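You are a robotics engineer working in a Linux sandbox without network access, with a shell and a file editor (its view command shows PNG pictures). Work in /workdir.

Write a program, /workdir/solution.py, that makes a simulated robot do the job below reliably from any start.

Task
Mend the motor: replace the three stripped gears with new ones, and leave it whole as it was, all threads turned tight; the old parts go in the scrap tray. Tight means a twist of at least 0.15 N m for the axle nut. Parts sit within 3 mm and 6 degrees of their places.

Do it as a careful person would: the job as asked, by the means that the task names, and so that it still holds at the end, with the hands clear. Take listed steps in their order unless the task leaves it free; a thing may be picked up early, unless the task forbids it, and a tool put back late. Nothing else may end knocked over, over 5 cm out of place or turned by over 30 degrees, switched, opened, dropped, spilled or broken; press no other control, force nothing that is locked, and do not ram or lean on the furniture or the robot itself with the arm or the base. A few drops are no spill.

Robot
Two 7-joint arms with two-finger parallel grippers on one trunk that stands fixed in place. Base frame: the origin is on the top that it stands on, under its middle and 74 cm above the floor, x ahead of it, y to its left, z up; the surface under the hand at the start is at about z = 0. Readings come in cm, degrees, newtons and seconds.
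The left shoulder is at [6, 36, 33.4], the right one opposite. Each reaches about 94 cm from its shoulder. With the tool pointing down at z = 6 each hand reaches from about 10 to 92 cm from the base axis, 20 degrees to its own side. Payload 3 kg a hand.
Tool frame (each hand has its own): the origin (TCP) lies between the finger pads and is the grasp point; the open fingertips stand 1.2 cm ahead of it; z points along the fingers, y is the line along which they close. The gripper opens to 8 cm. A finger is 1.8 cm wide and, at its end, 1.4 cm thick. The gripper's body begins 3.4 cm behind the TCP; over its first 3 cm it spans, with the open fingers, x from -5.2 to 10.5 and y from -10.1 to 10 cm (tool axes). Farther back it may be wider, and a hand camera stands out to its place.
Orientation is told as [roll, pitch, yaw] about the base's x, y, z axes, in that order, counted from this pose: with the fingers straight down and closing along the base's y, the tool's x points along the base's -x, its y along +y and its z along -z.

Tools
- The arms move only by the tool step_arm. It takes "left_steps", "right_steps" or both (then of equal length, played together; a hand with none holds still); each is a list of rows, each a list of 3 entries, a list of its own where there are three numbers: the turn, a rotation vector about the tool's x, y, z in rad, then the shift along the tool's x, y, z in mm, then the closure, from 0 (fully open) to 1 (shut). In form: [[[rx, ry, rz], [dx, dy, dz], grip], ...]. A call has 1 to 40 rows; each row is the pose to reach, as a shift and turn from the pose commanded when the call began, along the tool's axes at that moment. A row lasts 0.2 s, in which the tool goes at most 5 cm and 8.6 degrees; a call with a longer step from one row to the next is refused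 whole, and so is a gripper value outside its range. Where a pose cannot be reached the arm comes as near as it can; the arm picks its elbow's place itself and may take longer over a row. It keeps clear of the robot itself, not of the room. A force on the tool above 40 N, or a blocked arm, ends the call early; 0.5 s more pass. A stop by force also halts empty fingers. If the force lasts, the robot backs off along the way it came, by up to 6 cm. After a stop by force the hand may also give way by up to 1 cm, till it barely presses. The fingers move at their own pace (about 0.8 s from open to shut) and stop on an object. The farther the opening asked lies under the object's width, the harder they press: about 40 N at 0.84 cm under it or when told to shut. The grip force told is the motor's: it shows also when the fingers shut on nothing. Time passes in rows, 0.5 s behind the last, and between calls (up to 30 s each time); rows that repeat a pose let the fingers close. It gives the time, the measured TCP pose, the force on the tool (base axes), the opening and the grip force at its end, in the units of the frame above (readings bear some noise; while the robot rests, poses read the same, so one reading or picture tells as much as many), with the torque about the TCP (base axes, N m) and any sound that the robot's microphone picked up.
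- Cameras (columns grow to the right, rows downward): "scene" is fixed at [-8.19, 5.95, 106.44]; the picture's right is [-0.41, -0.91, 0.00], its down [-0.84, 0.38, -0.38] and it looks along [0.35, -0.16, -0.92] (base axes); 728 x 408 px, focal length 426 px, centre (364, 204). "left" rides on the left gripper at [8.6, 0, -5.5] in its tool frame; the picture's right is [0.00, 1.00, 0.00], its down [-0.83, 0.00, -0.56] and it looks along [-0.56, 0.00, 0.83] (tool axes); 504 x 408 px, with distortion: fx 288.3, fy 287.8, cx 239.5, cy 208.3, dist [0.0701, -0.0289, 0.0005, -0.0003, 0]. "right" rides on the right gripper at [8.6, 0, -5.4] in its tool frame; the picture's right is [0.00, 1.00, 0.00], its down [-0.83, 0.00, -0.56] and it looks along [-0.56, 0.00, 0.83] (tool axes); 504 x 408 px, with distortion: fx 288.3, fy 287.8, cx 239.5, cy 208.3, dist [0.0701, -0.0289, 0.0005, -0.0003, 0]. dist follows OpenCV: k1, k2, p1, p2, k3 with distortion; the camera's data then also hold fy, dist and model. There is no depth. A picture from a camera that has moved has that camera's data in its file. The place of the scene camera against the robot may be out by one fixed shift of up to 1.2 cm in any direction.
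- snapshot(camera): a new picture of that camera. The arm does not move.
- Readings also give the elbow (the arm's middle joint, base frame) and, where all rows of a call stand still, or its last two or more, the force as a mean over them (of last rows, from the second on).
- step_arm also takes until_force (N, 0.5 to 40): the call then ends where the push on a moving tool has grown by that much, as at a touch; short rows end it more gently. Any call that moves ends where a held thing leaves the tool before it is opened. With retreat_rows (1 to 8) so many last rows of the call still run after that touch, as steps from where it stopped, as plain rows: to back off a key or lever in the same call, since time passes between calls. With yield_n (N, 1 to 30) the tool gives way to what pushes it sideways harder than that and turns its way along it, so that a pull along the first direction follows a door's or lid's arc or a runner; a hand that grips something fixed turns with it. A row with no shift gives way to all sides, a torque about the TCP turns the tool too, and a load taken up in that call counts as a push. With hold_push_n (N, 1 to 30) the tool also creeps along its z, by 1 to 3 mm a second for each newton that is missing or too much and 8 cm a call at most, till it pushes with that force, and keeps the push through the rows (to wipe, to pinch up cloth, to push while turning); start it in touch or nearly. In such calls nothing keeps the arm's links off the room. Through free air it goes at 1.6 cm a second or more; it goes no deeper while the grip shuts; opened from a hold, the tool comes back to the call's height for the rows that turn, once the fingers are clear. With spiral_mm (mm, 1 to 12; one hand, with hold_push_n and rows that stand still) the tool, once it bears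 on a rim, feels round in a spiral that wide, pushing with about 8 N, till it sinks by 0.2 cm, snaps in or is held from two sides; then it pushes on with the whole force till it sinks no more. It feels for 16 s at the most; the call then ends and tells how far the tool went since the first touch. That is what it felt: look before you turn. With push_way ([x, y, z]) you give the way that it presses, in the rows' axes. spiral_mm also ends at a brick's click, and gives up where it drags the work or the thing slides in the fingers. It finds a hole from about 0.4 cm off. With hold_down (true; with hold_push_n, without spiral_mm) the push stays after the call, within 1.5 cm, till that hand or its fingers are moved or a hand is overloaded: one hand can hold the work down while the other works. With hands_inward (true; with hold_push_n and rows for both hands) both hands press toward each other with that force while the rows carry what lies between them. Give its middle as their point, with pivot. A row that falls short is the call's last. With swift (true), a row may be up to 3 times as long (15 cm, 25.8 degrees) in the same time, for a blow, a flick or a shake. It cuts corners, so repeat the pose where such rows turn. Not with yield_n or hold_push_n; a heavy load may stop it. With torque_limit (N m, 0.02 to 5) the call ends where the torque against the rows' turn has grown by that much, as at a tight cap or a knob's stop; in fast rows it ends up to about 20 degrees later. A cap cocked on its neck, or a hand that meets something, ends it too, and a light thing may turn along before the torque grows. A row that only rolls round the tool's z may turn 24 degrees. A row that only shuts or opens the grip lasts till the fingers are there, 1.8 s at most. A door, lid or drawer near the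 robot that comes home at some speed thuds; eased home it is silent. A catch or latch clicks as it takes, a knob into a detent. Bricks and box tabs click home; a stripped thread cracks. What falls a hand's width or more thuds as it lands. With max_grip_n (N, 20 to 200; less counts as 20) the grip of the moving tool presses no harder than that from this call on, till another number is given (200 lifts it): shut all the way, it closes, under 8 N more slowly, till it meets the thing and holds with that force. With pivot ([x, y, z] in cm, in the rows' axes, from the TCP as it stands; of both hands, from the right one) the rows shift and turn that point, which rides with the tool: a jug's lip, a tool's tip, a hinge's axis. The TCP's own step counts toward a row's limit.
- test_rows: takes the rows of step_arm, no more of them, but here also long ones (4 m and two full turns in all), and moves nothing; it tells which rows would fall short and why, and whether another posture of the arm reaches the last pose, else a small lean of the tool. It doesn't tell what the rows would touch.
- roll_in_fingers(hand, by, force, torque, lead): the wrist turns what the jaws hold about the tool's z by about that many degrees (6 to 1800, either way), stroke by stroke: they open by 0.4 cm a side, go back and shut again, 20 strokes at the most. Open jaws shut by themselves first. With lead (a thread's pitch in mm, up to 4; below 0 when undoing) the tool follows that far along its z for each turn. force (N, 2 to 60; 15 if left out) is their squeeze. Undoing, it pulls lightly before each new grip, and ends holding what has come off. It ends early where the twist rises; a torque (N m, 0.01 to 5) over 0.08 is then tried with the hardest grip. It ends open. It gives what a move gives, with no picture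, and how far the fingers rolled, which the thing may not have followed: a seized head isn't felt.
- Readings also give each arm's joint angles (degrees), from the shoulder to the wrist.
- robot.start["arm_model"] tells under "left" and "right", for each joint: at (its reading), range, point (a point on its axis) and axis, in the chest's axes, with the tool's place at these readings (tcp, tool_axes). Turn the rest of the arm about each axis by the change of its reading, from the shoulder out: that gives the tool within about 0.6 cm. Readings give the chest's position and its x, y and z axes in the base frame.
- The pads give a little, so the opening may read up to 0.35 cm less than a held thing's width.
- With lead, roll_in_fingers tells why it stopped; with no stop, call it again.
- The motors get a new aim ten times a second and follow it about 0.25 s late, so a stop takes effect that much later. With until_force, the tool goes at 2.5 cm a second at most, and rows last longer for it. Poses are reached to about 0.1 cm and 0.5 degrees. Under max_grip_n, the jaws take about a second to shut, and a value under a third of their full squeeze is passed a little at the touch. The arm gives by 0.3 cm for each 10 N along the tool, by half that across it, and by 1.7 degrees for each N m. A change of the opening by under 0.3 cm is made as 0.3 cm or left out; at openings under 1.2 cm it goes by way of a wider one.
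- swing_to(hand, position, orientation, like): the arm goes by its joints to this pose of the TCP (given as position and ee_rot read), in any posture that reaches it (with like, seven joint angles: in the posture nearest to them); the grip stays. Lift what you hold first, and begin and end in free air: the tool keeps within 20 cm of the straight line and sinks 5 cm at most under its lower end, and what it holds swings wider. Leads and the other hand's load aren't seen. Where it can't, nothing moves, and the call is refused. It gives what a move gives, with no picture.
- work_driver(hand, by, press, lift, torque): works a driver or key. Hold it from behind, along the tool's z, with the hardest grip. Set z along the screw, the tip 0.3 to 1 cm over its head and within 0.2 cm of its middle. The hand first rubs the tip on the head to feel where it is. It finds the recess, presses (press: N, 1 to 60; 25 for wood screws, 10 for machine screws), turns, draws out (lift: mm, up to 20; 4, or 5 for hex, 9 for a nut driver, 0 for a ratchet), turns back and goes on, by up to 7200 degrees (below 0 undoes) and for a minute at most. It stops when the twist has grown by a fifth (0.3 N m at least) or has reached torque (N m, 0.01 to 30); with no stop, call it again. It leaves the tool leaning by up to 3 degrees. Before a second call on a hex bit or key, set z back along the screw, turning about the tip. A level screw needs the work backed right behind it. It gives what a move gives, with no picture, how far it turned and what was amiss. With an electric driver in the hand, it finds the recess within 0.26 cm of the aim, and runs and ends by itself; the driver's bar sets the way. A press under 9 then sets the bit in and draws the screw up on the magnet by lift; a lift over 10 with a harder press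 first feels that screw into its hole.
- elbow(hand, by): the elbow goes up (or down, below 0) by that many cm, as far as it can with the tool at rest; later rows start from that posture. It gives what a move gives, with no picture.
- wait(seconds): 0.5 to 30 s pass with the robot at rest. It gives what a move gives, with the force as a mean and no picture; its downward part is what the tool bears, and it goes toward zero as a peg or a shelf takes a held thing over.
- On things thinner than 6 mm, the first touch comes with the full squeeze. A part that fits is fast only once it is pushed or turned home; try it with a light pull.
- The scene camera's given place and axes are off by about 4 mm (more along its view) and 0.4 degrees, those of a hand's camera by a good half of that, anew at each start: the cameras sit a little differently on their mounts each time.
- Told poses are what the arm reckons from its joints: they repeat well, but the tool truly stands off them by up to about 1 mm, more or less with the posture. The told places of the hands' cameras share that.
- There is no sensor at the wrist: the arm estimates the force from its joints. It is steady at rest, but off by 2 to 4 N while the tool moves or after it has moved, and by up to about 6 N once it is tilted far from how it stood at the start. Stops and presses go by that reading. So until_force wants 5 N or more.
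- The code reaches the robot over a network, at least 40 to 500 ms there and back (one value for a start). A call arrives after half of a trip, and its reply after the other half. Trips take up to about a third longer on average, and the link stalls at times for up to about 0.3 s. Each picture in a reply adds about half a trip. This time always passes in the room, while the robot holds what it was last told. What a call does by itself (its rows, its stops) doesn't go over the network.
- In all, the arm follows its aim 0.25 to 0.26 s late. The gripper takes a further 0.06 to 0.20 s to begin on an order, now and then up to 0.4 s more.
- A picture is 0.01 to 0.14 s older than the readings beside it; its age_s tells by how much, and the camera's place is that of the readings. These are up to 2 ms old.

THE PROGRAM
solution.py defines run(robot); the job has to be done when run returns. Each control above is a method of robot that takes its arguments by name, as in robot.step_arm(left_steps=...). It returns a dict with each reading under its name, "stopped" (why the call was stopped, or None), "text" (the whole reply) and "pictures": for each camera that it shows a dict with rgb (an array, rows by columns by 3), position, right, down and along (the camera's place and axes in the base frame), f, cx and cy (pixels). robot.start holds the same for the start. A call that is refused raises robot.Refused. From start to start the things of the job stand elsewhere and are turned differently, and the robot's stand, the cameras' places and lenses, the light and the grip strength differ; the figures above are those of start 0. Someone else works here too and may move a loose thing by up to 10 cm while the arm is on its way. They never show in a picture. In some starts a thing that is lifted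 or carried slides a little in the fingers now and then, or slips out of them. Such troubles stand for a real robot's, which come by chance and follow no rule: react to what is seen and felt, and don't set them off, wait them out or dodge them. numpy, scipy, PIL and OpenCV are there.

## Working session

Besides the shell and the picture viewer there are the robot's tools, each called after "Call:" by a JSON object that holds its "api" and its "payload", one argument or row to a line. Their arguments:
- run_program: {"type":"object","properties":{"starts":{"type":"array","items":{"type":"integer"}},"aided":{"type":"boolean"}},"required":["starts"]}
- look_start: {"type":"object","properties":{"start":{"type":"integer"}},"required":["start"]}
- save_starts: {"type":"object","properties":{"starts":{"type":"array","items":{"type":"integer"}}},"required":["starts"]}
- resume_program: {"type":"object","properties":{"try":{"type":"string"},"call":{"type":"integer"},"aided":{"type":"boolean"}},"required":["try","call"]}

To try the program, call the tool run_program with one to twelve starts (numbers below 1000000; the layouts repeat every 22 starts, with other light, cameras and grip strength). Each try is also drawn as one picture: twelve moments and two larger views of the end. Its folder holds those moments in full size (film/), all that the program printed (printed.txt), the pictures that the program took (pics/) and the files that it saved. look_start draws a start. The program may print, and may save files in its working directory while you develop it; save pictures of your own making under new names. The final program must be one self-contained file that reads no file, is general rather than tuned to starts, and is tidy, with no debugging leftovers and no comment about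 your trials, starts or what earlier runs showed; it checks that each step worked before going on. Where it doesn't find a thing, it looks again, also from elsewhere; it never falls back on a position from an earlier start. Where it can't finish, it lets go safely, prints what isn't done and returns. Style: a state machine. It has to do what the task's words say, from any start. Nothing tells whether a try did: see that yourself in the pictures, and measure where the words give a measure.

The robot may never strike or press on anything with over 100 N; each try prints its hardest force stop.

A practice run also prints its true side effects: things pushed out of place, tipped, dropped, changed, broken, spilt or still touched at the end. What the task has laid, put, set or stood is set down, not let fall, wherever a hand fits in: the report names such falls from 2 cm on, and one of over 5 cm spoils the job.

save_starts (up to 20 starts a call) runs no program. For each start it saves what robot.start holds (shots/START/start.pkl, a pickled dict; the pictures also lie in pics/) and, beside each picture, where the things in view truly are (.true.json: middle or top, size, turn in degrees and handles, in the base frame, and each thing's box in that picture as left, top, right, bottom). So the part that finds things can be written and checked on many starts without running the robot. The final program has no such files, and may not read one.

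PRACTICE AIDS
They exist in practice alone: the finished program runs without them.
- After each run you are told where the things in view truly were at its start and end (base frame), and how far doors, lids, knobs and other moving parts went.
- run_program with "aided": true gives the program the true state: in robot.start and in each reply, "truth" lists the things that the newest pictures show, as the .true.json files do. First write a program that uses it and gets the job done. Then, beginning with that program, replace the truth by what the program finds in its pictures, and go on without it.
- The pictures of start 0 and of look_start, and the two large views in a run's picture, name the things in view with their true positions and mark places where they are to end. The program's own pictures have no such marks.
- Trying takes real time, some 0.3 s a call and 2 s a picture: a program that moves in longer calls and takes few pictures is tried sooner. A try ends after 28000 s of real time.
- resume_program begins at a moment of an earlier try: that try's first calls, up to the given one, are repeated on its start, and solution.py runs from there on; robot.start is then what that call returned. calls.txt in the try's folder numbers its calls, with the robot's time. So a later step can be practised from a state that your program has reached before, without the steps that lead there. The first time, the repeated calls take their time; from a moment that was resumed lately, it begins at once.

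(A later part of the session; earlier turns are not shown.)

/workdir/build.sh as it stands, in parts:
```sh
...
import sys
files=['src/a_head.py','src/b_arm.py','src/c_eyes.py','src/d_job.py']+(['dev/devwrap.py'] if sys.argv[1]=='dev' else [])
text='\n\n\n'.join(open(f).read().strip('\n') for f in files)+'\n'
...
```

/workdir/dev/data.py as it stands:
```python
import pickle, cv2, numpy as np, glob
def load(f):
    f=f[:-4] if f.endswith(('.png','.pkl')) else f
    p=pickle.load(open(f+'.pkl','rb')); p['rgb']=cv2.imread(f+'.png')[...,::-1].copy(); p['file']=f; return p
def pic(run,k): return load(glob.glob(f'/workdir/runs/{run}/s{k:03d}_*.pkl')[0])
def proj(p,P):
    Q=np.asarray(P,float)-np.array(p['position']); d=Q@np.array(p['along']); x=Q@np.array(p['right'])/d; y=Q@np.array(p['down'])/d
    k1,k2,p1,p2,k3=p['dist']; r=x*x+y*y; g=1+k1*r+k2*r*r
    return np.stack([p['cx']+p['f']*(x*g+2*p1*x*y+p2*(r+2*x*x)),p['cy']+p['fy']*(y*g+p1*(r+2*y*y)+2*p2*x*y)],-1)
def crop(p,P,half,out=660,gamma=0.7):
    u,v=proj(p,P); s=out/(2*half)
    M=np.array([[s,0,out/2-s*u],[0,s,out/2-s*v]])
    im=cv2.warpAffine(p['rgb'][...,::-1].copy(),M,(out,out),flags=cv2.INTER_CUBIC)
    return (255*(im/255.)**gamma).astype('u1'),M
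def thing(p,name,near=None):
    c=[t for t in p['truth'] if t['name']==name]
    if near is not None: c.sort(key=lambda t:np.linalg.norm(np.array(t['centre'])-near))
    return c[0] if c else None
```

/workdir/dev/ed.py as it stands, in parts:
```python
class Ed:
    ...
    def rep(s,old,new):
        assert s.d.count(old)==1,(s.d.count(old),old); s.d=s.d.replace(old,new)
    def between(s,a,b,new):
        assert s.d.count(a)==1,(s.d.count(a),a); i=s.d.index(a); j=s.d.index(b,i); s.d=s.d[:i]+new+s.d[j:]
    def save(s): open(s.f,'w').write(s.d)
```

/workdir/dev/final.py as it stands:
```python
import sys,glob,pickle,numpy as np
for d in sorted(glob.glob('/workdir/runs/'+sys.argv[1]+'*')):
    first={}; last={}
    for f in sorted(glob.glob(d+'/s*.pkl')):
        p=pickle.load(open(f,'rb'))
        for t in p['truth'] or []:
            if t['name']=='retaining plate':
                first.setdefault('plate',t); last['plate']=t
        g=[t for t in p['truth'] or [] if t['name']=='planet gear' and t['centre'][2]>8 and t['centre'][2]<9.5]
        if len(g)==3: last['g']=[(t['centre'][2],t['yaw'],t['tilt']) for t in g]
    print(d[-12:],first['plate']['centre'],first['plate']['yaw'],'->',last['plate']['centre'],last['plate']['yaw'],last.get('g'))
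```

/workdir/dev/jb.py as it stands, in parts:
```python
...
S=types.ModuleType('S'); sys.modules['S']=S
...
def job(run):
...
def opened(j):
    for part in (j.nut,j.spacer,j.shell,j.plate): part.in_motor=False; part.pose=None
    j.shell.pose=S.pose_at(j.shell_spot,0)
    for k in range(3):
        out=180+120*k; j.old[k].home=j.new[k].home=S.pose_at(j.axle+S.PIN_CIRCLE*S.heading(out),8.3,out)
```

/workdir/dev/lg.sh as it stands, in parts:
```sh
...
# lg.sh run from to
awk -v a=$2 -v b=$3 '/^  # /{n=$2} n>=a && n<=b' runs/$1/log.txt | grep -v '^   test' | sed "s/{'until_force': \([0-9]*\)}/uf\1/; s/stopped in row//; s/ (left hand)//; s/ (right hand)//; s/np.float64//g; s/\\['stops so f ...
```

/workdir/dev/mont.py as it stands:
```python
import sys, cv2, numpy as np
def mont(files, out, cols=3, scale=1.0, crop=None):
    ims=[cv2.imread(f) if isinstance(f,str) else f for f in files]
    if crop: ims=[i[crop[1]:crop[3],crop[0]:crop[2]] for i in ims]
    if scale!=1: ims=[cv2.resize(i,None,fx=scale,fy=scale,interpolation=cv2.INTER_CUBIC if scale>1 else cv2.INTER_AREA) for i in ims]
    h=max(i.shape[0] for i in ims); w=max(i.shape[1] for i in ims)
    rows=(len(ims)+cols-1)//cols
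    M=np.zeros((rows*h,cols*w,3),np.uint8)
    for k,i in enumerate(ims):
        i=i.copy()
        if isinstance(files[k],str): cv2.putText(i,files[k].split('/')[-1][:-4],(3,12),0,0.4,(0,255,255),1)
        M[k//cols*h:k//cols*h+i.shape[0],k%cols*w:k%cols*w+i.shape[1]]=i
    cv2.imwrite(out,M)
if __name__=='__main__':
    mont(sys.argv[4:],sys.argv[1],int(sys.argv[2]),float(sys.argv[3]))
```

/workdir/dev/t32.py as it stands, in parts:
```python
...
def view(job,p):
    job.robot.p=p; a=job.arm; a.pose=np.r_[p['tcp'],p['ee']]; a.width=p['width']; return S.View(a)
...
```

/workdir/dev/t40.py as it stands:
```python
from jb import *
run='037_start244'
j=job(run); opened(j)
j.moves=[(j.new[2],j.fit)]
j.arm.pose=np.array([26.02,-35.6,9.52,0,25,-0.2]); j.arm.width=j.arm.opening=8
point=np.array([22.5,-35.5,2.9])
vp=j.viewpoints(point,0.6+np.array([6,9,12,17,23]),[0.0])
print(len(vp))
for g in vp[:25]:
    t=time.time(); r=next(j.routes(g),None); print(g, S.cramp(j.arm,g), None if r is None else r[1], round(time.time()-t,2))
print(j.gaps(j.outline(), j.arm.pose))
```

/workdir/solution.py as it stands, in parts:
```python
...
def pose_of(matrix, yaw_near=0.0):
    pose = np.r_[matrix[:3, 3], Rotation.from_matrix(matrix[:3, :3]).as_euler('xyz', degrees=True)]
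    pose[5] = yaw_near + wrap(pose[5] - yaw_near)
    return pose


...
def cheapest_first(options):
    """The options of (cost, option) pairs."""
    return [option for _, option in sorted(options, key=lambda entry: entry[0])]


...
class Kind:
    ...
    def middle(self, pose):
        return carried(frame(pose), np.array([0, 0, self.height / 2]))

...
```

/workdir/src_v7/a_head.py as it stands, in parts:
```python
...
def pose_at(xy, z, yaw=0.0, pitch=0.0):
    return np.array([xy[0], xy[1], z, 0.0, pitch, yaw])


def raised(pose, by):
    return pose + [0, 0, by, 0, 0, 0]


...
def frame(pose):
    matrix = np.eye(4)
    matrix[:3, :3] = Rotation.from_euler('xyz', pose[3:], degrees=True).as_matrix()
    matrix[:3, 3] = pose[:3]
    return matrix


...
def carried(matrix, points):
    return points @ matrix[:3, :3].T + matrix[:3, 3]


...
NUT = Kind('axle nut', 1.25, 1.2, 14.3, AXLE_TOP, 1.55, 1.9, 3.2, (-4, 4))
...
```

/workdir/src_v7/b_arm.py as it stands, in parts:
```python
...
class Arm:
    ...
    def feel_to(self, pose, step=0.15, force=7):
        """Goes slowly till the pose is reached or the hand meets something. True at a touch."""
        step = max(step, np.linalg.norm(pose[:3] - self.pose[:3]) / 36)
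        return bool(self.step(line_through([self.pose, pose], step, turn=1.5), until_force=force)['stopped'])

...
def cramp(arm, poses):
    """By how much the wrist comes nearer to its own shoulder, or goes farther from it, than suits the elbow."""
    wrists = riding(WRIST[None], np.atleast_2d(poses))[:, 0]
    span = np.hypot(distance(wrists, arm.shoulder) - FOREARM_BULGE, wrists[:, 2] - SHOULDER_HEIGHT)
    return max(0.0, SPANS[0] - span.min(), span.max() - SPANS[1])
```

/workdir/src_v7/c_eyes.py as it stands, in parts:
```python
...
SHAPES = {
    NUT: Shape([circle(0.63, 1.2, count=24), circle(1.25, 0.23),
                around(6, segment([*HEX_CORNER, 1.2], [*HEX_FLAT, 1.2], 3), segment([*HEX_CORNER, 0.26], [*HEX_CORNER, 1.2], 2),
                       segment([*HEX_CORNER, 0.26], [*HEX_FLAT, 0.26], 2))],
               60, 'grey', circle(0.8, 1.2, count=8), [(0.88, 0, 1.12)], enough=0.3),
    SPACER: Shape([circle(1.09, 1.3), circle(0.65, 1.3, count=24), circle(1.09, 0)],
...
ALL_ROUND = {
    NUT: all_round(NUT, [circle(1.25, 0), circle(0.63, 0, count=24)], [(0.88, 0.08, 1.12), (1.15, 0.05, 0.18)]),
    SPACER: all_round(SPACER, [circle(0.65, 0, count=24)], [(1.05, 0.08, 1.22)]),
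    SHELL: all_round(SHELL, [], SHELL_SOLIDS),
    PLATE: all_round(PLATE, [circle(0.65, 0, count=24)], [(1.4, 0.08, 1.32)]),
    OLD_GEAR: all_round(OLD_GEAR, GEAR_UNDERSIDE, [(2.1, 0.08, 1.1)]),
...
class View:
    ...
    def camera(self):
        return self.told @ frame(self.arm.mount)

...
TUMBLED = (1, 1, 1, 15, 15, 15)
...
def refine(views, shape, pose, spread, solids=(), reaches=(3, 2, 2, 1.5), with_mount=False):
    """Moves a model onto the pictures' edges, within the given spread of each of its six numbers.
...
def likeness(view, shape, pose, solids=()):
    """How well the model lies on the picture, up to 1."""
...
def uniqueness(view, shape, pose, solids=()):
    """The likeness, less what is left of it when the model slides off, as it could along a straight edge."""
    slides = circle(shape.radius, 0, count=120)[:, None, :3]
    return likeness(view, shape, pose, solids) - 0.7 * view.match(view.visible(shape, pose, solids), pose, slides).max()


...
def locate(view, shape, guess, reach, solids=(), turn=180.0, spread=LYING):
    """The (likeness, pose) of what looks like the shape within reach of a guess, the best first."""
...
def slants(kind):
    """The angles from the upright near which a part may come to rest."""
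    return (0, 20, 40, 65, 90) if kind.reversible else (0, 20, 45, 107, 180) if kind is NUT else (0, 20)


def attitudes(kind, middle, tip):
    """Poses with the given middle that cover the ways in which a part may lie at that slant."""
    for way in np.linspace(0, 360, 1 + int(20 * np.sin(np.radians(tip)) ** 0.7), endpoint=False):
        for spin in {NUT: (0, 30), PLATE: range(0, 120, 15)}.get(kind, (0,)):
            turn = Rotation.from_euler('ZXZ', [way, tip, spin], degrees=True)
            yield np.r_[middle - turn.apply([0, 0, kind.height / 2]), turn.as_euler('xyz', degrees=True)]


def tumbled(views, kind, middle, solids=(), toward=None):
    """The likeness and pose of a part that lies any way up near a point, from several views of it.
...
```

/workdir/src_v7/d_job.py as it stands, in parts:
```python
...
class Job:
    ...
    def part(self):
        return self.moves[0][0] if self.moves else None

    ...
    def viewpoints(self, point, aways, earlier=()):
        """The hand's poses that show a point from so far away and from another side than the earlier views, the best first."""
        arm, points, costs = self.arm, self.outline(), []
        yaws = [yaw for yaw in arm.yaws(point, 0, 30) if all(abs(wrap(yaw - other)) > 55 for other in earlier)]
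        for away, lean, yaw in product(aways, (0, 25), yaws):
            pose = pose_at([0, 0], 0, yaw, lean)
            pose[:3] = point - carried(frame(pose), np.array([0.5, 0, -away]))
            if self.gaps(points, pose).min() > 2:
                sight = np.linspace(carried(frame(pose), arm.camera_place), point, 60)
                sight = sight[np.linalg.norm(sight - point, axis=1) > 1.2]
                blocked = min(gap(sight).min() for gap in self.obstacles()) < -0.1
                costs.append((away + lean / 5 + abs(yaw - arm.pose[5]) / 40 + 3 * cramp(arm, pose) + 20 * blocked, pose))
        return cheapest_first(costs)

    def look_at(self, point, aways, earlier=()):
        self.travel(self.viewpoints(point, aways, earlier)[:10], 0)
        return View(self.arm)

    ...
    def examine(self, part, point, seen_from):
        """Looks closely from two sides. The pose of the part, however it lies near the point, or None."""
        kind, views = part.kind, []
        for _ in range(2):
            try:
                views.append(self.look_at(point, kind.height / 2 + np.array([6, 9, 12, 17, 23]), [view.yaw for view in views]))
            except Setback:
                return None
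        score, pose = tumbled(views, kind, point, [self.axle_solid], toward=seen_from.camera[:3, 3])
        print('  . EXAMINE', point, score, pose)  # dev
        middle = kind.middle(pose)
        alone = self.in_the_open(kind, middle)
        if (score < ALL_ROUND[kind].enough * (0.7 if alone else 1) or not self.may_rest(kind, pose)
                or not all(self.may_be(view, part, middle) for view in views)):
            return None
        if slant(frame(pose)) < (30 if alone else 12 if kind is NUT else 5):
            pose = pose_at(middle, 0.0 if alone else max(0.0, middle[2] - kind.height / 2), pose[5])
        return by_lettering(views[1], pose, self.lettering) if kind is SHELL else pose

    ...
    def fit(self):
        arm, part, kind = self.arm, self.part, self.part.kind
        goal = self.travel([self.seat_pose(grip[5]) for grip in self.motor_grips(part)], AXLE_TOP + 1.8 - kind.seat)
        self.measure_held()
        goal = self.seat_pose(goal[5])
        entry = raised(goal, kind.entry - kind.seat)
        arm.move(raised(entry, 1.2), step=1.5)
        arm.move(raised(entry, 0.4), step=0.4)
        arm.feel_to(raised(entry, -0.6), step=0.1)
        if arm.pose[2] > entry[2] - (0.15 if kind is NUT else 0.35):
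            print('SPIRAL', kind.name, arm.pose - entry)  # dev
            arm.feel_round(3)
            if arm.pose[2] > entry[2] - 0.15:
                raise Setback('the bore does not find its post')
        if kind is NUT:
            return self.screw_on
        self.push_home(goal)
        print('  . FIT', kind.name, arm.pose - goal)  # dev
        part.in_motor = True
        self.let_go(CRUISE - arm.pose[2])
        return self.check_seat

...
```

```bash
cd /workdir && python dev/final.py 037_start257 2>&1 | tail -12 | cut -c1-200; grep -n "STATE scrap" -A12 runs/037_start257/log.txt | grep -v "test\|elbow" | sed "s/{'until_force': \([0-9]*\)}/uf\1/; s/stopped in row//" | cut -c1-150; python dev/mont.py v/m.png 3 0.8 runs/037_start257/s*scrap*.png
```

```text
037_start257 [14.2, 2.0, 10.3] -90.0 -> [14.1, 2.0, 10.3] -90.0 [(8.9, -167.0, 0), (8.9, 6.0, 0), (8.9, 153.0, 0)]
162:STATE scrap stripped gear
164-  # 137 425.0 r703   [23.22,22.22,18.85] [0.2,21.0,-35.7] [2.1,0.1,0.5] 4.22 [21.0,-35.2,20.3,171.2,12.6,64.3,-7.7]  
165-  # 138 426.9 r708   [24.87,25.14,14.73] [-0.2,24.2,-14.9] [1.8,1.2,0.1] 4.22 [12.0,-24.3,17.4,171.8,14.3,56.3,0.9]  
166-   pic s021_scrap_stripped (call 139)
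167-  # 140 429.3 r713   [25.0,25.11,6.01] [0.0,24.0,-14.9] [2.9,1.1,-0.3] 4.22 [9.5,-0.7,18.8,171.5,10.4,33.0,3.4]  
168-  # 141 431.7 r717  uf7 [24.94,25.08,3.69] [0.0,24.0,-14.9] [2.4,1.5,0.4] 4.22 [9.3,6.2,17.7,170.6,6.8,27.1,5.6]  
169-  # 142 434.8 r722  uf6 [24.94,25.09,2.54] [0.0,24.0,-14.9] [1.9,1.7,0.4] 4.22 [9.6,9.6,16.6,169.9,4.8,24.5,6.8] STOP  12 (left hand): touch 
170-  # 143 436.0 r723   [24.94,25.09,2.54] [0.0,24.0,-14.9] [1.9,1.7,0.7] 5.41 [9.6,9.6,16.6,169.9,4.8,24.5,6.8]  
171-  # 144 437.6 r725   [24.89,25.02,8.57] [0.0,23.9,-14.9] [2.3,1.9,-0.7] 5.41 [10.2,-8.3,19.4,172.3,13.1,39.7,2.0]  
172-   pic s022_scrap_stripped (call 145)
173-STATE move_done stripped gear
174-STATE next_move stripped gear
--
188:STATE scrap stripped gear
190-  # 158 459.6 r757   [22.87,21.14,15.08] [-0.4,35.9,-104.8] [0.1,-2.5,0.2] 4.22 [41.1,-21.7,19.6,171.5,-21.7,57.0,-30.5]  
191-   pic s024_scrap_stripped (call 159)
192-  # 160 462.0 r762   [22.89,21.13,6.38] [-0.2,35.6,-105.1] [0.0,-2.0,0.6] 4.22 [33.2,2.0,20.7,168.4,-42.8,42.8,-10.8]  
193-  # 161 464.4 r766  uf7 [22.91,21.06,4.09] [-0.2,35.6,-105.1] [0.0,-1.6,-0.5] 4.22 [32.9,8.9,18.8,166.1,-50.2,41.2,-4.3]  
194-  # 162 467.6 r771  uf6 [22.92,21.08,3.0] [-0.2,35.6,-105.0] [-0.4,-1.9,0.6] 4.22 [33.0,11.9,17.8,165.0,-53.3,40.6,-1.5] STOP  12 (left hand): tou
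195-  # 163 468.8 r772   [22.92,21.08,3.0] [-0.2,35.6,-105.0] [-0.5,-1.8,-0.1] 5.41 [33.0,11.9,17.8,165.0,-53.3,40.6,-1.5]  
196-  # 164 470.4 r774   [22.85,21.11,9.04] [-0.2,35.5,-105.1] [-0.1,-1.2,-1.3] 5.41 [34.3,-6.0,22.3,170.4,-34.2,45.5,-18.3]  
197-   pic s025_scrap_stripped (call 165)
198-STATE move_done stripped gear
199-STATE next_move stripped gear
200-STATE reach_into_motor stripped gear
--
214:STATE scrap stripped gear
216-  # 179 497.4 r812   [27.43,31.78,14.55] [0.4,24.2,-15.1] [2.8,0.6,0.7] 4.22 [34.5,-24.5,-26.4,171.3,-14.5,56.5,8.1]  
217-   pic s027_scrap_stripped (call 180)
218-  # 181 499.8 r816   [27.52,31.74,6.01] [-0.1,24.4,-14.8] [3.3,1.8,0.0] 4.22 [39.8,-0.4,-28.4,171.0,-2.5,33.7,-0.9]  
219-  # 182 502.4 r819  uf7 [27.46,31.72,3.68] [0.5,24.1,-15.0] [2.2,2.4,0.0] 4.22 [40.2,6.8,-25.5,170.1,4.5,27.9,-5.3]  
220-  # 183 505.6 r825  uf6 [27.44,31.74,2.51] [0.0,24.4,-15.2] [3.7,0.3,1.6] 4.22 [38.6,10.5,-22.6,169.2,9.7,25.9,-9.2] STOP  12 (left hand): touch 
221-  # 184 507.0 r827   [27.44,31.74,2.5] [0.0,24.4,-15.2] [3.9,0.4,1.0] 5.41 [38.7,10.5,-22.6,169.2,9.7,25.9,-9.2]  
222-  # 185 508.6 r829   [27.43,31.74,8.5] [0.0,24.3,-15.2] [1.4,1.7,-0.6] 5.41 [37.5,-8.2,-28.2,171.8,-9.0,40.1,3.4]  
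223-   pic s028_scrap_stripped (call 186)
224-STATE move_done stripped gear
225-STATE next_move new gear
226-STATE reach_for_loose_part new gear
```

View /workdir/v/m.png

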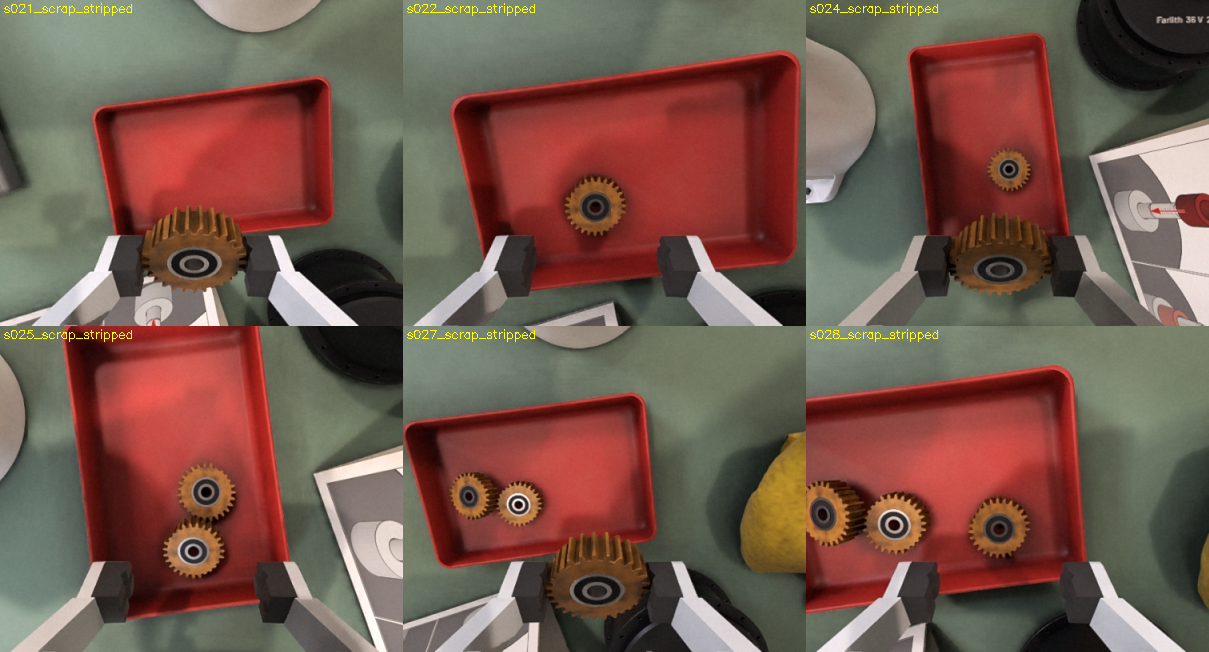

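```bash
cd /workdir && cat dev/ed.py && python - <<'EOF'
import sys; sys.path.insert(0,'dev')
from ed import Ed
e=Ed('src/d_job.py')
e.rep("""        for away, lean, yaw in product(aways, (0, 25), yaws):
            pose = pose_at([0, 0], 0, yaw, lean)
            pose[:3] = point - carried(frame(pose), np.array([0.5, 0, -away]))
""","""        for away, lean, yaw, aside in product(aways, (0, 25), yaws, np.array([[0, 0], [-0.6, 0], [0, 0.5], [0, -0.5]])):
            pose = pose_at([0, 0], 0, yaw, lean)
            pose[:3] = point - carried(frame(pose), np.r_[away * aside + [0.5, 0], -away])
""")
e.rep("""                costs.append((away + lean / 5 + abs(yaw - arm.pose[5]) / 40 + 3 * cramp(arm, pose) + 20 * blocked, pose))
""","""                effort = lean / 5 + abs(yaw - arm.pose[5]) / 40 + 3 * cramp(arm, pose)
                costs.append((away + effort + 6 * aside.any() + 20 * blocked, pose))
""")
e.rep("""        kind, views = part.kind, []
        for _ in range(2):
            try:
                views.append(self.look_at(point, kind.height / 2 + np.array([6, 9, 12, 17, 23]), [view.yaw for view in views]))
            except Setback:
                return None
""","""        kind, views = part.kind, []
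        for _ in range(2):
            try:
                views.append(self.look_at(point, kind.height / 2 + np.array([6, 9, 12, 17, 23]), [view.yaw for view in views]))
            except Setback:
                if not views:
                    return None
                views.append(seen_from)
""")
e.rep("""        arm.feel_to(raised(entry, -0.6), step=0.1)
        if arm.pose[2] > entry[2] - (0.15 if kind is NUT else 0.35):
            print('SPIRAL', kind.name, arm.pose - entry)  # dev
""","""        for force in (7, 10):
            arm.feel_to(raised(entry, -0.6), step=0.1, force=force)
            if arm.pose[2] < entry[2] - (0.15 if kind is NUT else 0.35):
                break
            print('AGAIN', kind.name, arm.pose - entry)  # dev
        else:
            print('SPIRAL', kind.name, arm.pose - entry)  # dev
""")
e.save()
EOF
cat >> dev/t40.py <<'EOF'
vs=[view(j,pic(run,k)) for k in (63,62)]
t=time.time()
print(S.tumbled(vs,S.NEW_GEAR,point,[j.axle_solid],toward=vs[1].camera[:3,3]), time.time()-t)
t=time.time(); j.viewpoints(point,0.6+np.array([6,9,12,17,23])); print(time.time()-t)
EOF
python dev/t40.py | cut -c1-150
```

```text
class Ed:
    def __init__(s,f): s.f='/workdir/src/'+f; s.d=open(s.f).read()
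    def rep(s,old,new):
        assert s.d.count(old)==1,(s.d.count(old),old); s.d=s.d.replace(old,new)
    def between(s,a,b,new):
        assert s.d.count(a)==1,(s.d.count(a),a); i=s.d.index(a); j=s.d.index(b,i); s.d=s.d[:i]+new+s.d[j:]
    def save(s): open(s.f,'w').write(s.d)
3
[ 24.94 -39.72  14.53   0.    25.   -60.  ] 9.195527704133198 None 0.44
[ 25.99 -41.55  19.06   0.    25.   -60.  ] 11.36658252901806 None 0.47
[ 27.26 -43.75  24.5    0.    25.   -60.  ] 14.295492825959101 None 0.52
[11.05 28.67 33.77 53.92 54.72  3.22  2.36 30.1  33.76  7.17 30.39 13.39 18.69 50.71 56.61  7.87]
(np.float64(0.3849638980527085), array([ 22.76, -35.52,   2.6 ,  15.8 ,  -0.88, -72.09])) 5.673940658569336
0.06918096542358398Traceback (most recent call last):
  File "<stdin>", line 3, in <module>
  File "/workdir/dev/ed.py", line 2, in __init__
    def __init__(s,f): s.f='/workdir/src/'+f; s.d=open(s.f).read()
                                                  ~~~~^^^^^
FileNotFoundError: [Errno 2] No such file or directory: '/workdir/src/src/d_job.py'
```

```bash
cd /workdir && python - <<'EOF'
import sys; sys.path.insert(0,'dev')
from ed import Ed
e=Ed('d_job.py')
e.rep("""        for away, lean, yaw in product(aways, (0, 25), yaws):
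            pose = pose_at([0, 0], 0, yaw, lean)
            pose[:3] = point - carried(frame(pose), np.array([0.5, 0, -away]))
""","""        for away, lean, yaw, aside in product(aways, (0, 25), yaws, np.array([[0, 0], [-0.6, 0], [0, 0.5], [0, -0.5]])):
            pose = pose_at([0, 0], 0, yaw, lean)
            pose[:3] = point - carried(frame(pose), np.r_[away * aside + [0.5, 0], -away])
""")
e.rep("""                costs.append((away + lean / 5 + abs(yaw - arm.pose[5]) / 40 + 3 * cramp(arm, pose) + 20 * blocked, pose))
""","""                effort = lean / 5 + abs(yaw - arm.pose[5]) / 40 + 3 * cramp(arm, pose)
                costs.append((away + effort + 6 * aside.any() + 20 * blocked, pose))
""")
e.rep("""            except Setback:
                return None
        score, pose = tumbled(""","""            except Setback:
                if not views:
                    return None
                views.append(seen_from)
        score, pose = tumbled(""")
e.rep("""        arm.feel_to(raised(entry, -0.6), step=0.1)
        if arm.pose[2] > entry[2] - (0.15 if kind is NUT else 0.35):
            print('SPIRAL', kind.name, arm.pose - entry)  # dev
""","""        for force in (7, 10):
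            arm.feel_to(raised(entry, -0.6), step=0.1, force=force)
            if arm.pose[2] < entry[2] - (0.15 if kind is NUT else 0.35):
                break
            print('AGAIN', kind.name, arm.pose - entry)  # dev
        else:
            print('SPIRAL', kind.name, arm.pose - entry)  # dev
""")
e.save()
EOF
python dev/t40.py | cut -c1-150
```

```text
63
[  24.58  -38.11    9.5     0.      0.   -150.  ] 0.0 None 0.45
[ 27.71 -31.92  15.5    0.     0.   -60.  ] 0.0 [ 30.12 -31.44  15.5    0.    12.5  -30.1 ] 0.07
[  25.33  -31.59   12.5     0.      0.   -210.  ] 0.0 [  30.7  -33.3   12.5    0.    12.5 -105.1] 0.16
[ 28.8 -35.   15.5   0.    0.  -90. ] 0.0 [ 30.37 -32.61  15.5    0.    12.5  -45.1 ] 0.07
[  25.33  -39.41   12.5     0.      0.   -150.  ] 0.5460940213085479 [ 34.56 -30.49  21.5    0.    12.5  -75.1 ] 0.24
[  28.21  -38.22   15.5     0.      0.   -120.  ] 0.22490031287395595 [ 29.67 -32.91  15.5    0.    12.5  -60.1 ] 0.08
[  23.   -29.2   15.5    0.     0.  -180. ] 0.0 [ 31.74 -28.99  18.5    0.    12.5  -90.1 ] 0.13
[  26.08  -30.29   15.5     0.      0.   -210.  ] 0.0 [  32.68  -21.77   18.5     0.     12.5  -105.1 ] 0.1
[  28.21  -32.78   15.5     0.      0.   -240.  ] 0.0 [  31.72  -33.73   15.5     0.     12.5  -120.1 ] 0.14
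[ 29.87 -30.67  20.5    0.     0.   -60.  ] 0.0 [ 31.65 -31.63  20.5    0.    12.5  -30.1 ] 0.07
[  28.8  -36.    15.5    0.     0.  -270. ] 0.0 [  31.84  -34.7    15.5     0.     12.5  -135.1 ] 0.14
[ 31.3 -35.   20.5   0.    0.  -90. ] 0.0 [ 30.64 -32.54  20.5    0.    12.5  -45.1 ] 0.07
[  23.   -26.7   20.5    0.     0.  -180. ] 0.0 [ 32.09 -28.58  20.5    0.    12.5  -90.1 ] 0.09
[  26.08  -40.71   15.5     0.      0.   -150.  ] 2.0470229341641613 [ 31.82 -32.07  15.5    0.    12.5  -75.1 ] 0.07
[ 26.03 -41.61  15.5    0.     0.   -60.  ] 2.9119817180571204 None 0.37
[  27.33  -28.13   20.5     0.      0.   -210.  ] 0.0 [  31.82  -25.73   20.5     0.     12.5  -105.1 ] 0.07
[  30.37  -31.53   20.5     0.      0.   -240.  ] 0.0 [  32.09  -32.66   20.5     0.     12.5  -120.1 ] 0.11
[  23.   -41.8   15.5    0.     0.  -180. ] 2.3909881505847466 None 0.47
[  22.5   -23.78   11.34    0.     25.   -270.  ] 0.0 [  36.72  -25.98   20.34    0.     25.   -135.1 ] 0.27
[  28.8   -30.63   14.53    0.     25.   -270.  ] 0.0 None 0.55
[  31.3  -36.    20.5    0.     0.  -270. ] 0.0 [  35.87  -32.33   20.5     0.     12.5  -135.1 ] 0.12
[ 32.47 -29.17  26.5    0.     0.   -60.  ] 0.0 None 0.43
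[ 34.3 -35.   26.5   0.    0.  -90. ] 0.525808698276137 None 0.46
[  30.37  -39.47   20.5     0.      0.   -120.  ] 2.434707552115327 [ 30.07 -32.39  20.5    0.    12.5  -60.1 ] 0.06
[  23.   -23.7   26.5    0.     0.  -180. ] 0.0 None 0.53
[11.05 28.67 33.77 53.92 54.72  3.22  2.36 30.1  33.76  7.17 30.39 13.39 18.69 50.71 56.61  7.87]
(np.float64(0.3849638980527085), array([ 22.76, -35.52,   2.6 ,  15.8 ,  -0.88, -72.09])) 4.0643486976623535
0.17155814170837402
```

```bash
cd /workdir && cat > dev/t42.py <<'EOF'
from jb import *
run='037_start244'
j=job(run); opened(j)
point=np.array([22.5,-35.5,2.9])
vs=[view(j,pic(run,k)) for k in (63,62)]
sh=S.ALL_ROUND[S.NEW_GEAR]
for v in vs:
    for s,p in S.locate(v,S.SHAPES[S.NEW_GEAR],S.pose_at(point,2.3),2):
        print(s,p,[round(S.uniqueness(w,sh,p),2) for w in vs])
        q=S.refine(vs,sh,p,S.TUMBLED,reaches=(3,2,1.5)); print('   ',q,[round(S.uniqueness(w,sh,q),2) for w in vs])
s,p=S.tumbled(vs,S.NEW_GEAR,point,[j.axle_solid],toward=vs[1].camera[:3,3]); print(s,p,[round(S.uniqueness(w,sh,p),2) for w in vs])
s,p=S.tumbled(vs,S.NEW_GEAR,point,[j.axle_solid]); print(s,p,[round(S.uniqueness(w,sh,p),2) for w in vs])
EOF
python dev/t42.py
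```

```text
0.8755554567376883 [ 22.49 -35.6    2.3    0.    -0.    -5.43] [np.float64(0.78), np.float64(0.21)]
    [ 22.59 -35.58   2.02   1.09  -2.53  -5.48] [np.float64(0.76), np.float64(0.46)]
0.5799313468892258 [ 22.59 -35.57   2.3   -0.     0.    -5.51] [np.float64(0.42), np.float64(0.48)]
    [ 22.57 -35.58   2.02   0.82  -1.88  -5.5 ] [np.float64(0.76), np.float64(0.46)]
0.3849638980527085 [ 22.76 -35.52   2.6   15.8   -0.88 -72.09] [np.float64(0.73), np.float64(0.04)]
0.6067917555551898 [ 22.59 -35.58   2.03   2.72  -0.09 -72.14] [np.float64(0.75), np.float64(0.46)]
```

```bash
cd /workdir && python - <<'EOF'
import sys; sys.path.insert(0,'dev')
from ed import Ed
e=Ed('c_eyes.py')
e.between("""    found = []
    for tip in slants(kind):
""","""    score, pose = max(found, key=lambda entry: entry[0])
    if kind.reversible""","""    starts = [pose for tip in slants(kind)
              for pose in cheapest_first(map(best_shifted, attitudes(kind, middle, tip)))[:3 if tip < 90 else 6]]
    found = []
    for pose in [pose_at(middle, middle[2] - kind.height / 2), *starts]:
        pose = refine(views, shape, pose, TUMBLED, solids, reaches=(2 * blur, 3, 3))
        spun = [pose_of(frame(pose) @ frame(pose_at([0, 0], 0, spin))) for spin in np.linspace(0, shape.period, 9)]
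        pose = max(spun, key=lambda option: sum(likeness(view, shape, option, solids) for view in views))
        pose = refine(views, shape, pose, TUMBLED, solids, reaches=(3, 2, 1.5))
        found.append((np.mean([uniqueness(view, shape, pose, solids) for view in views]), pose))
""")
e.save()
EOF
python dev/t42.py | tail -2; cat build.sh; ./build.sh dev && grep -n "^_CHAOS\|^_TIP\|^_ONLY" solution.py; dev/lg.sh 037_start252 158 172 170;  dev/lg.sh 037_start254 322 360 150
```

```text
0.6087726345487623 [ 22.57 -35.59   2.02   0.01  -1.65   7.83] [np.float64(0.76), np.float64(0.46)]
0.6087726345487623 [ 22.57 -35.59   2.02   0.01  -1.65   7.83] [np.float64(0.76), np.float64(0.46)]
#!/bin/bash
# usage: build.sh dev|final
cd /workdir
python - $1 <<'P'
import sys
files=['src/a_head.py','src/b_arm.py','src/c_eyes.py','src/d_job.py']+(['dev/devwrap.py'] if sys.argv[1]=='dev' else [])
text='\n\n\n'.join(open(f).read().strip('\n') for f in files)+'\n'
if sys.argv[1]=='final': text=''.join(l for l in text.splitlines(True) if not l.rstrip().endswith('# dev'))
open('/workdir/solution.py','w').write(text)
P
python -m py_compile solution.py
1676:_CHAOS = 0.0
1677:_ONLY = None
1679:_TIP = False
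  # 158 442.4 r738   [16.68,9.13,11.87] [0.0,0.0,-50.0] [1.8,0.4,1.2] 5.41 [-38.7,-20.2,119.7,142.7,34.8,31.7,102.0]  
  # 159 444.7 r740  uf7 [16.62,9.14,9.72] [0.0,0.0,-50.0] [0.5,0.2,2.2] 5.41 [-43.3,-23.5,125.4,141.9,40.4,30.1,98.2]  
  # 161 446.5 r743   [16.61,9.14,9.72] [0.0,0.0,-50.5] [1.1,-0.4,1.6] 4.2 [-43.2,-23.6,125.3,141.9,40.5,30.2,98.5]  
STATE lift stripped gear
  # 162 448.1 r746   [16.63,9.1,12.22] [0.0,0.1,-50.5] [-0.1,-0.5,-3.8] 4.2 [-37.1,-20.0,118.0,142.8,34.6,32.2,102.6]  
  # 163 449.8 r749   [16.63,9.1,18.85] [0.1,0.1,-50.4] [0.4,0.2,-3.4] 4.2 [-10.6,-21.1,89.0,142.1,32.0,42.8,104.2]  
STATE carry stripped gear
   pic s023_carry_stripped (call 164)
  . HELD [ 0.07  0.01 -1.42  0.    0.   -9.6 ] [ 0.08 -0.02 -1.42  0.   -0.   -9.42]
STATE scrap stripped gear
  # 168 457.9 r767   [20.35,21.04,21.9] [0.2,0.0,85.9] [-1.2,-1.1,-1.5] 4.2 [-57.6,-21.5,130.8,116.5,21.2,51.0,-24.4]  
  # 169 462.0 r774   [23.44,30.56,21.8] [-0.2,0.2,-165.2] [0.0,-0.7,-0.8] 4.2 [-82.4,-33.6,152.9,91.9,17.1,58.3,-129.4]  ['right hand out of reach, approached as far as t
scrap: a pose is out of reach
STATE recover stripped gear
   pic s024_recover_stripped (call 170)
  # 171 464.7 r779   [23.46,30.62,41.98] [0.1,0.2,-164.8] [1.3,1.1,-3.9] 4.2 [-75.0,-31.2,136.8,69.8,20.6,86.5,-130.2]  
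  # 172 469.4 r787 swing_to  [40.37,-11.88,45.99] [0.0,0.0,75.3] [-0.1,0.6,-0.1] 4.2 [34.3,-25.3,0.6,125.6,0.3,79.7,-40.5]  
STATE carry stripped gear
   pic s025_carry_stripped (call 173)
  . HELD [ 0.08 -0.02 -1.42  0.   -0.   -9.42] [ 0.08  0.01 -1.42  0.    0.   -9.59]
STATE scrap stripped gear
  # 322 711.6 r1161   [15.04,2.01,19.15] [0.0,0.0,-149.9] [1.0,-0.8,-0.1] 4.57 [89.2,-20.5,-15.9,163.5,-9.2,36.7,-68.1]  
STATE check_seat hub shell
   pic s052_check_seat_hub (call 323)
  . SEAT hub shell [-0.01  0.02 -0.    0.01  0.04  0.02]
STATE move_done hub shell
STATE next_move spacer
STATE reach_for_loose_part spacer
  # 324 716.0 r1170 elbow {'by': 15} [15.04,1.99,19.13] [0.0,0.0,-149.9] [1.1,-0.8,-0.1] 4.57 [89.3,-20.4,-15.9,163.5,-9.2,36.6,-68.2]  
  # 326 721.2 r1175   [39.92,32.11,7.62] [0.3,0.3,-45.1] [0.1,0.3,2.3] 3.56 [44.0,4.1,-34.4,165.8,9.8,11.0,-45.1]  
   pic s053_reach_for_loose_part_spacer (call 327)
STATE grasp spacer
  # 328 723.0 r1179   [39.84,32.02,3.54] [0.1,-0.2,-45.1] [0.2,0.1,2.1] 3.56 [27.3,14.6,-11.0,162.0,37.9,4.5,-66.3]  
  # 329 725.3 r1181  uf7 [39.87,31.99,1.36] [-0.1,0.1,-44.8] [-0.1,-1.6,2.3] 3.56 [19.1,19.7,-2.1,159.6,43.2,1.2,-70.8]  
  # 331 726.6 r1182   [39.87,31.99,1.37] [-0.1,0.0,-44.8] [-0.2,-1.6,2.3] 0.0 [19.0,19.7,-2.1,159.6,43.2,1.2,-70.8]  
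grasp: the part has left the fingers
STATE recover spacer
   pic s054_recover_spacer (call 332)
  # 333 728.1 r1184   [39.87,32.0,1.36] [-0.1,0.0,-44.8] [-0.3,-1.5,2.3] 3.38 [19.0,19.7,-2.1,159.6,43.2,1.2,-70.8]  
  # 335 730.9 r1187   [39.88,31.99,9.47] [-0.1,0.1,-44.8] [1.6,-0.7,2.0] 3.38 [43.4,-1.6,-37.6,166.3,-3.7,15.1,-35.5]  
STATE search spacer
  # 336 732.0 r1188 elbow {'by': 15} [39.91,31.97,9.49] [-0.1,0.0,-44.8] [1.7,-0.8,2.0] 3.38 [43.4,-1.6,-37.6,166.3,-3.4,15.1,-35.7]  
  # 338 734.6 r1191   [39.5,32.29,21.99] [0.2,0.0,-30.0] [0.2,-0.1,1.7] 7.96 [33.0,-30.8,-29.9,164.0,-21.4,45.3,-8.0]  
   pic s055_search_spacer (call 339)
  # 340 736.5 r1194 elbow {'by': 15} [39.49,32.29,21.99] [0.2,0.0,-30.1] [-0.9,-0.3,0.9] 7.96 [26.1,-29.2,-22.2,164.3,-15.7,44.1,-12.2]  
  # 342 739.5 r1197   [33.98,29.03,7.3] [-0.3,0.2,-29.9] [-0.9,-0.8,4.2] 7.96 [83.8,-4.1,-78.6,173.7,-26.8,8.3,1.9]  
   pic s056_search_spacer (call 343)
  # 344 743.3 r1202   [33.82,28.96,42.0] [-0.3,0.2,-29.9] [0.2,-0.4,2.5] 7.96 [55.4,-59.1,-27.8,147.1,-23.2,89.0,10.7]  
  # 345 745.3 r1204 swing_to  [40.45,11.87,46.02] [-0.1,0.3,-75.0] [0.0,1.4,2.7] 7.96 [34.3,-25.1,0.6,125.4,0.1,79.9,-40.2]  
  # 347 750.6 r1209   [34.54,29.21,7.2] [0.0,-0.5,-89.8] [-0.5,0.8,2.5] 7.96 [84.7,-1.9,-75.5,173.8,-11.7,6.8,-69.0]  
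   pic s057_search_spacer (call 348)
  . EXAMINE [34.47 28.84  0.65] 0.7331380434387811 [  34.49   28.87   -0.      0.43   -0.01 -107.97]
FOUND [  34.49   28.87    0.      0.      0.   -107.97]
STATE reach_for_loose_part spacer
  # 349 758.1 r1221   [34.4,29.0,42.02] [0.1,-0.4,-89.9] [1.2,-0.8,1.1] 3.53 [54.4,-58.0,-27.7,146.9,-23.0,87.8,-50.2]  
  # 350 759.9 r1223 swing_to  [40.41,11.86,45.96] [0.0,0.1,-75.1] [0.6,-0.3,0.9] 3.53 [34.3,-25.3,0.7,125.7,0.2,79.7,-40.3]  
  # 355 765.9 r1232   [34.47,28.86,7.33] [-0.2,0.1,-32.9] [0.2,0.5,1.7] 3.53 [68.7,-1.8,-58.1,173.8,-10.5,7.4,-11.9]  
   pic s058_reach_for_loose_part_spacer (call 356)
STATE grasp spacer
  # 357 767.6 r1235   [34.46,28.88,7.14] [-0.2,0.1,-32.9] [1.7,-0.4,2.5] 3.53 [85.2,-1.4,-74.4,173.7,-10.1,6.9,-12.1]  ['left hand out of reach, appro
grasp: a pose is out of reach
STATE recover spacer
   pic s059_recover_spacer (call 358)
  # 360 769.4 r1238   [34.47,28.85,9.48] [-0.1,0.1,-32.9] [-0.5,-1.3,2.1] 3.53 [69.2,-13.9,-69.1,171.9,-45.1,18.5,11.3]  
```

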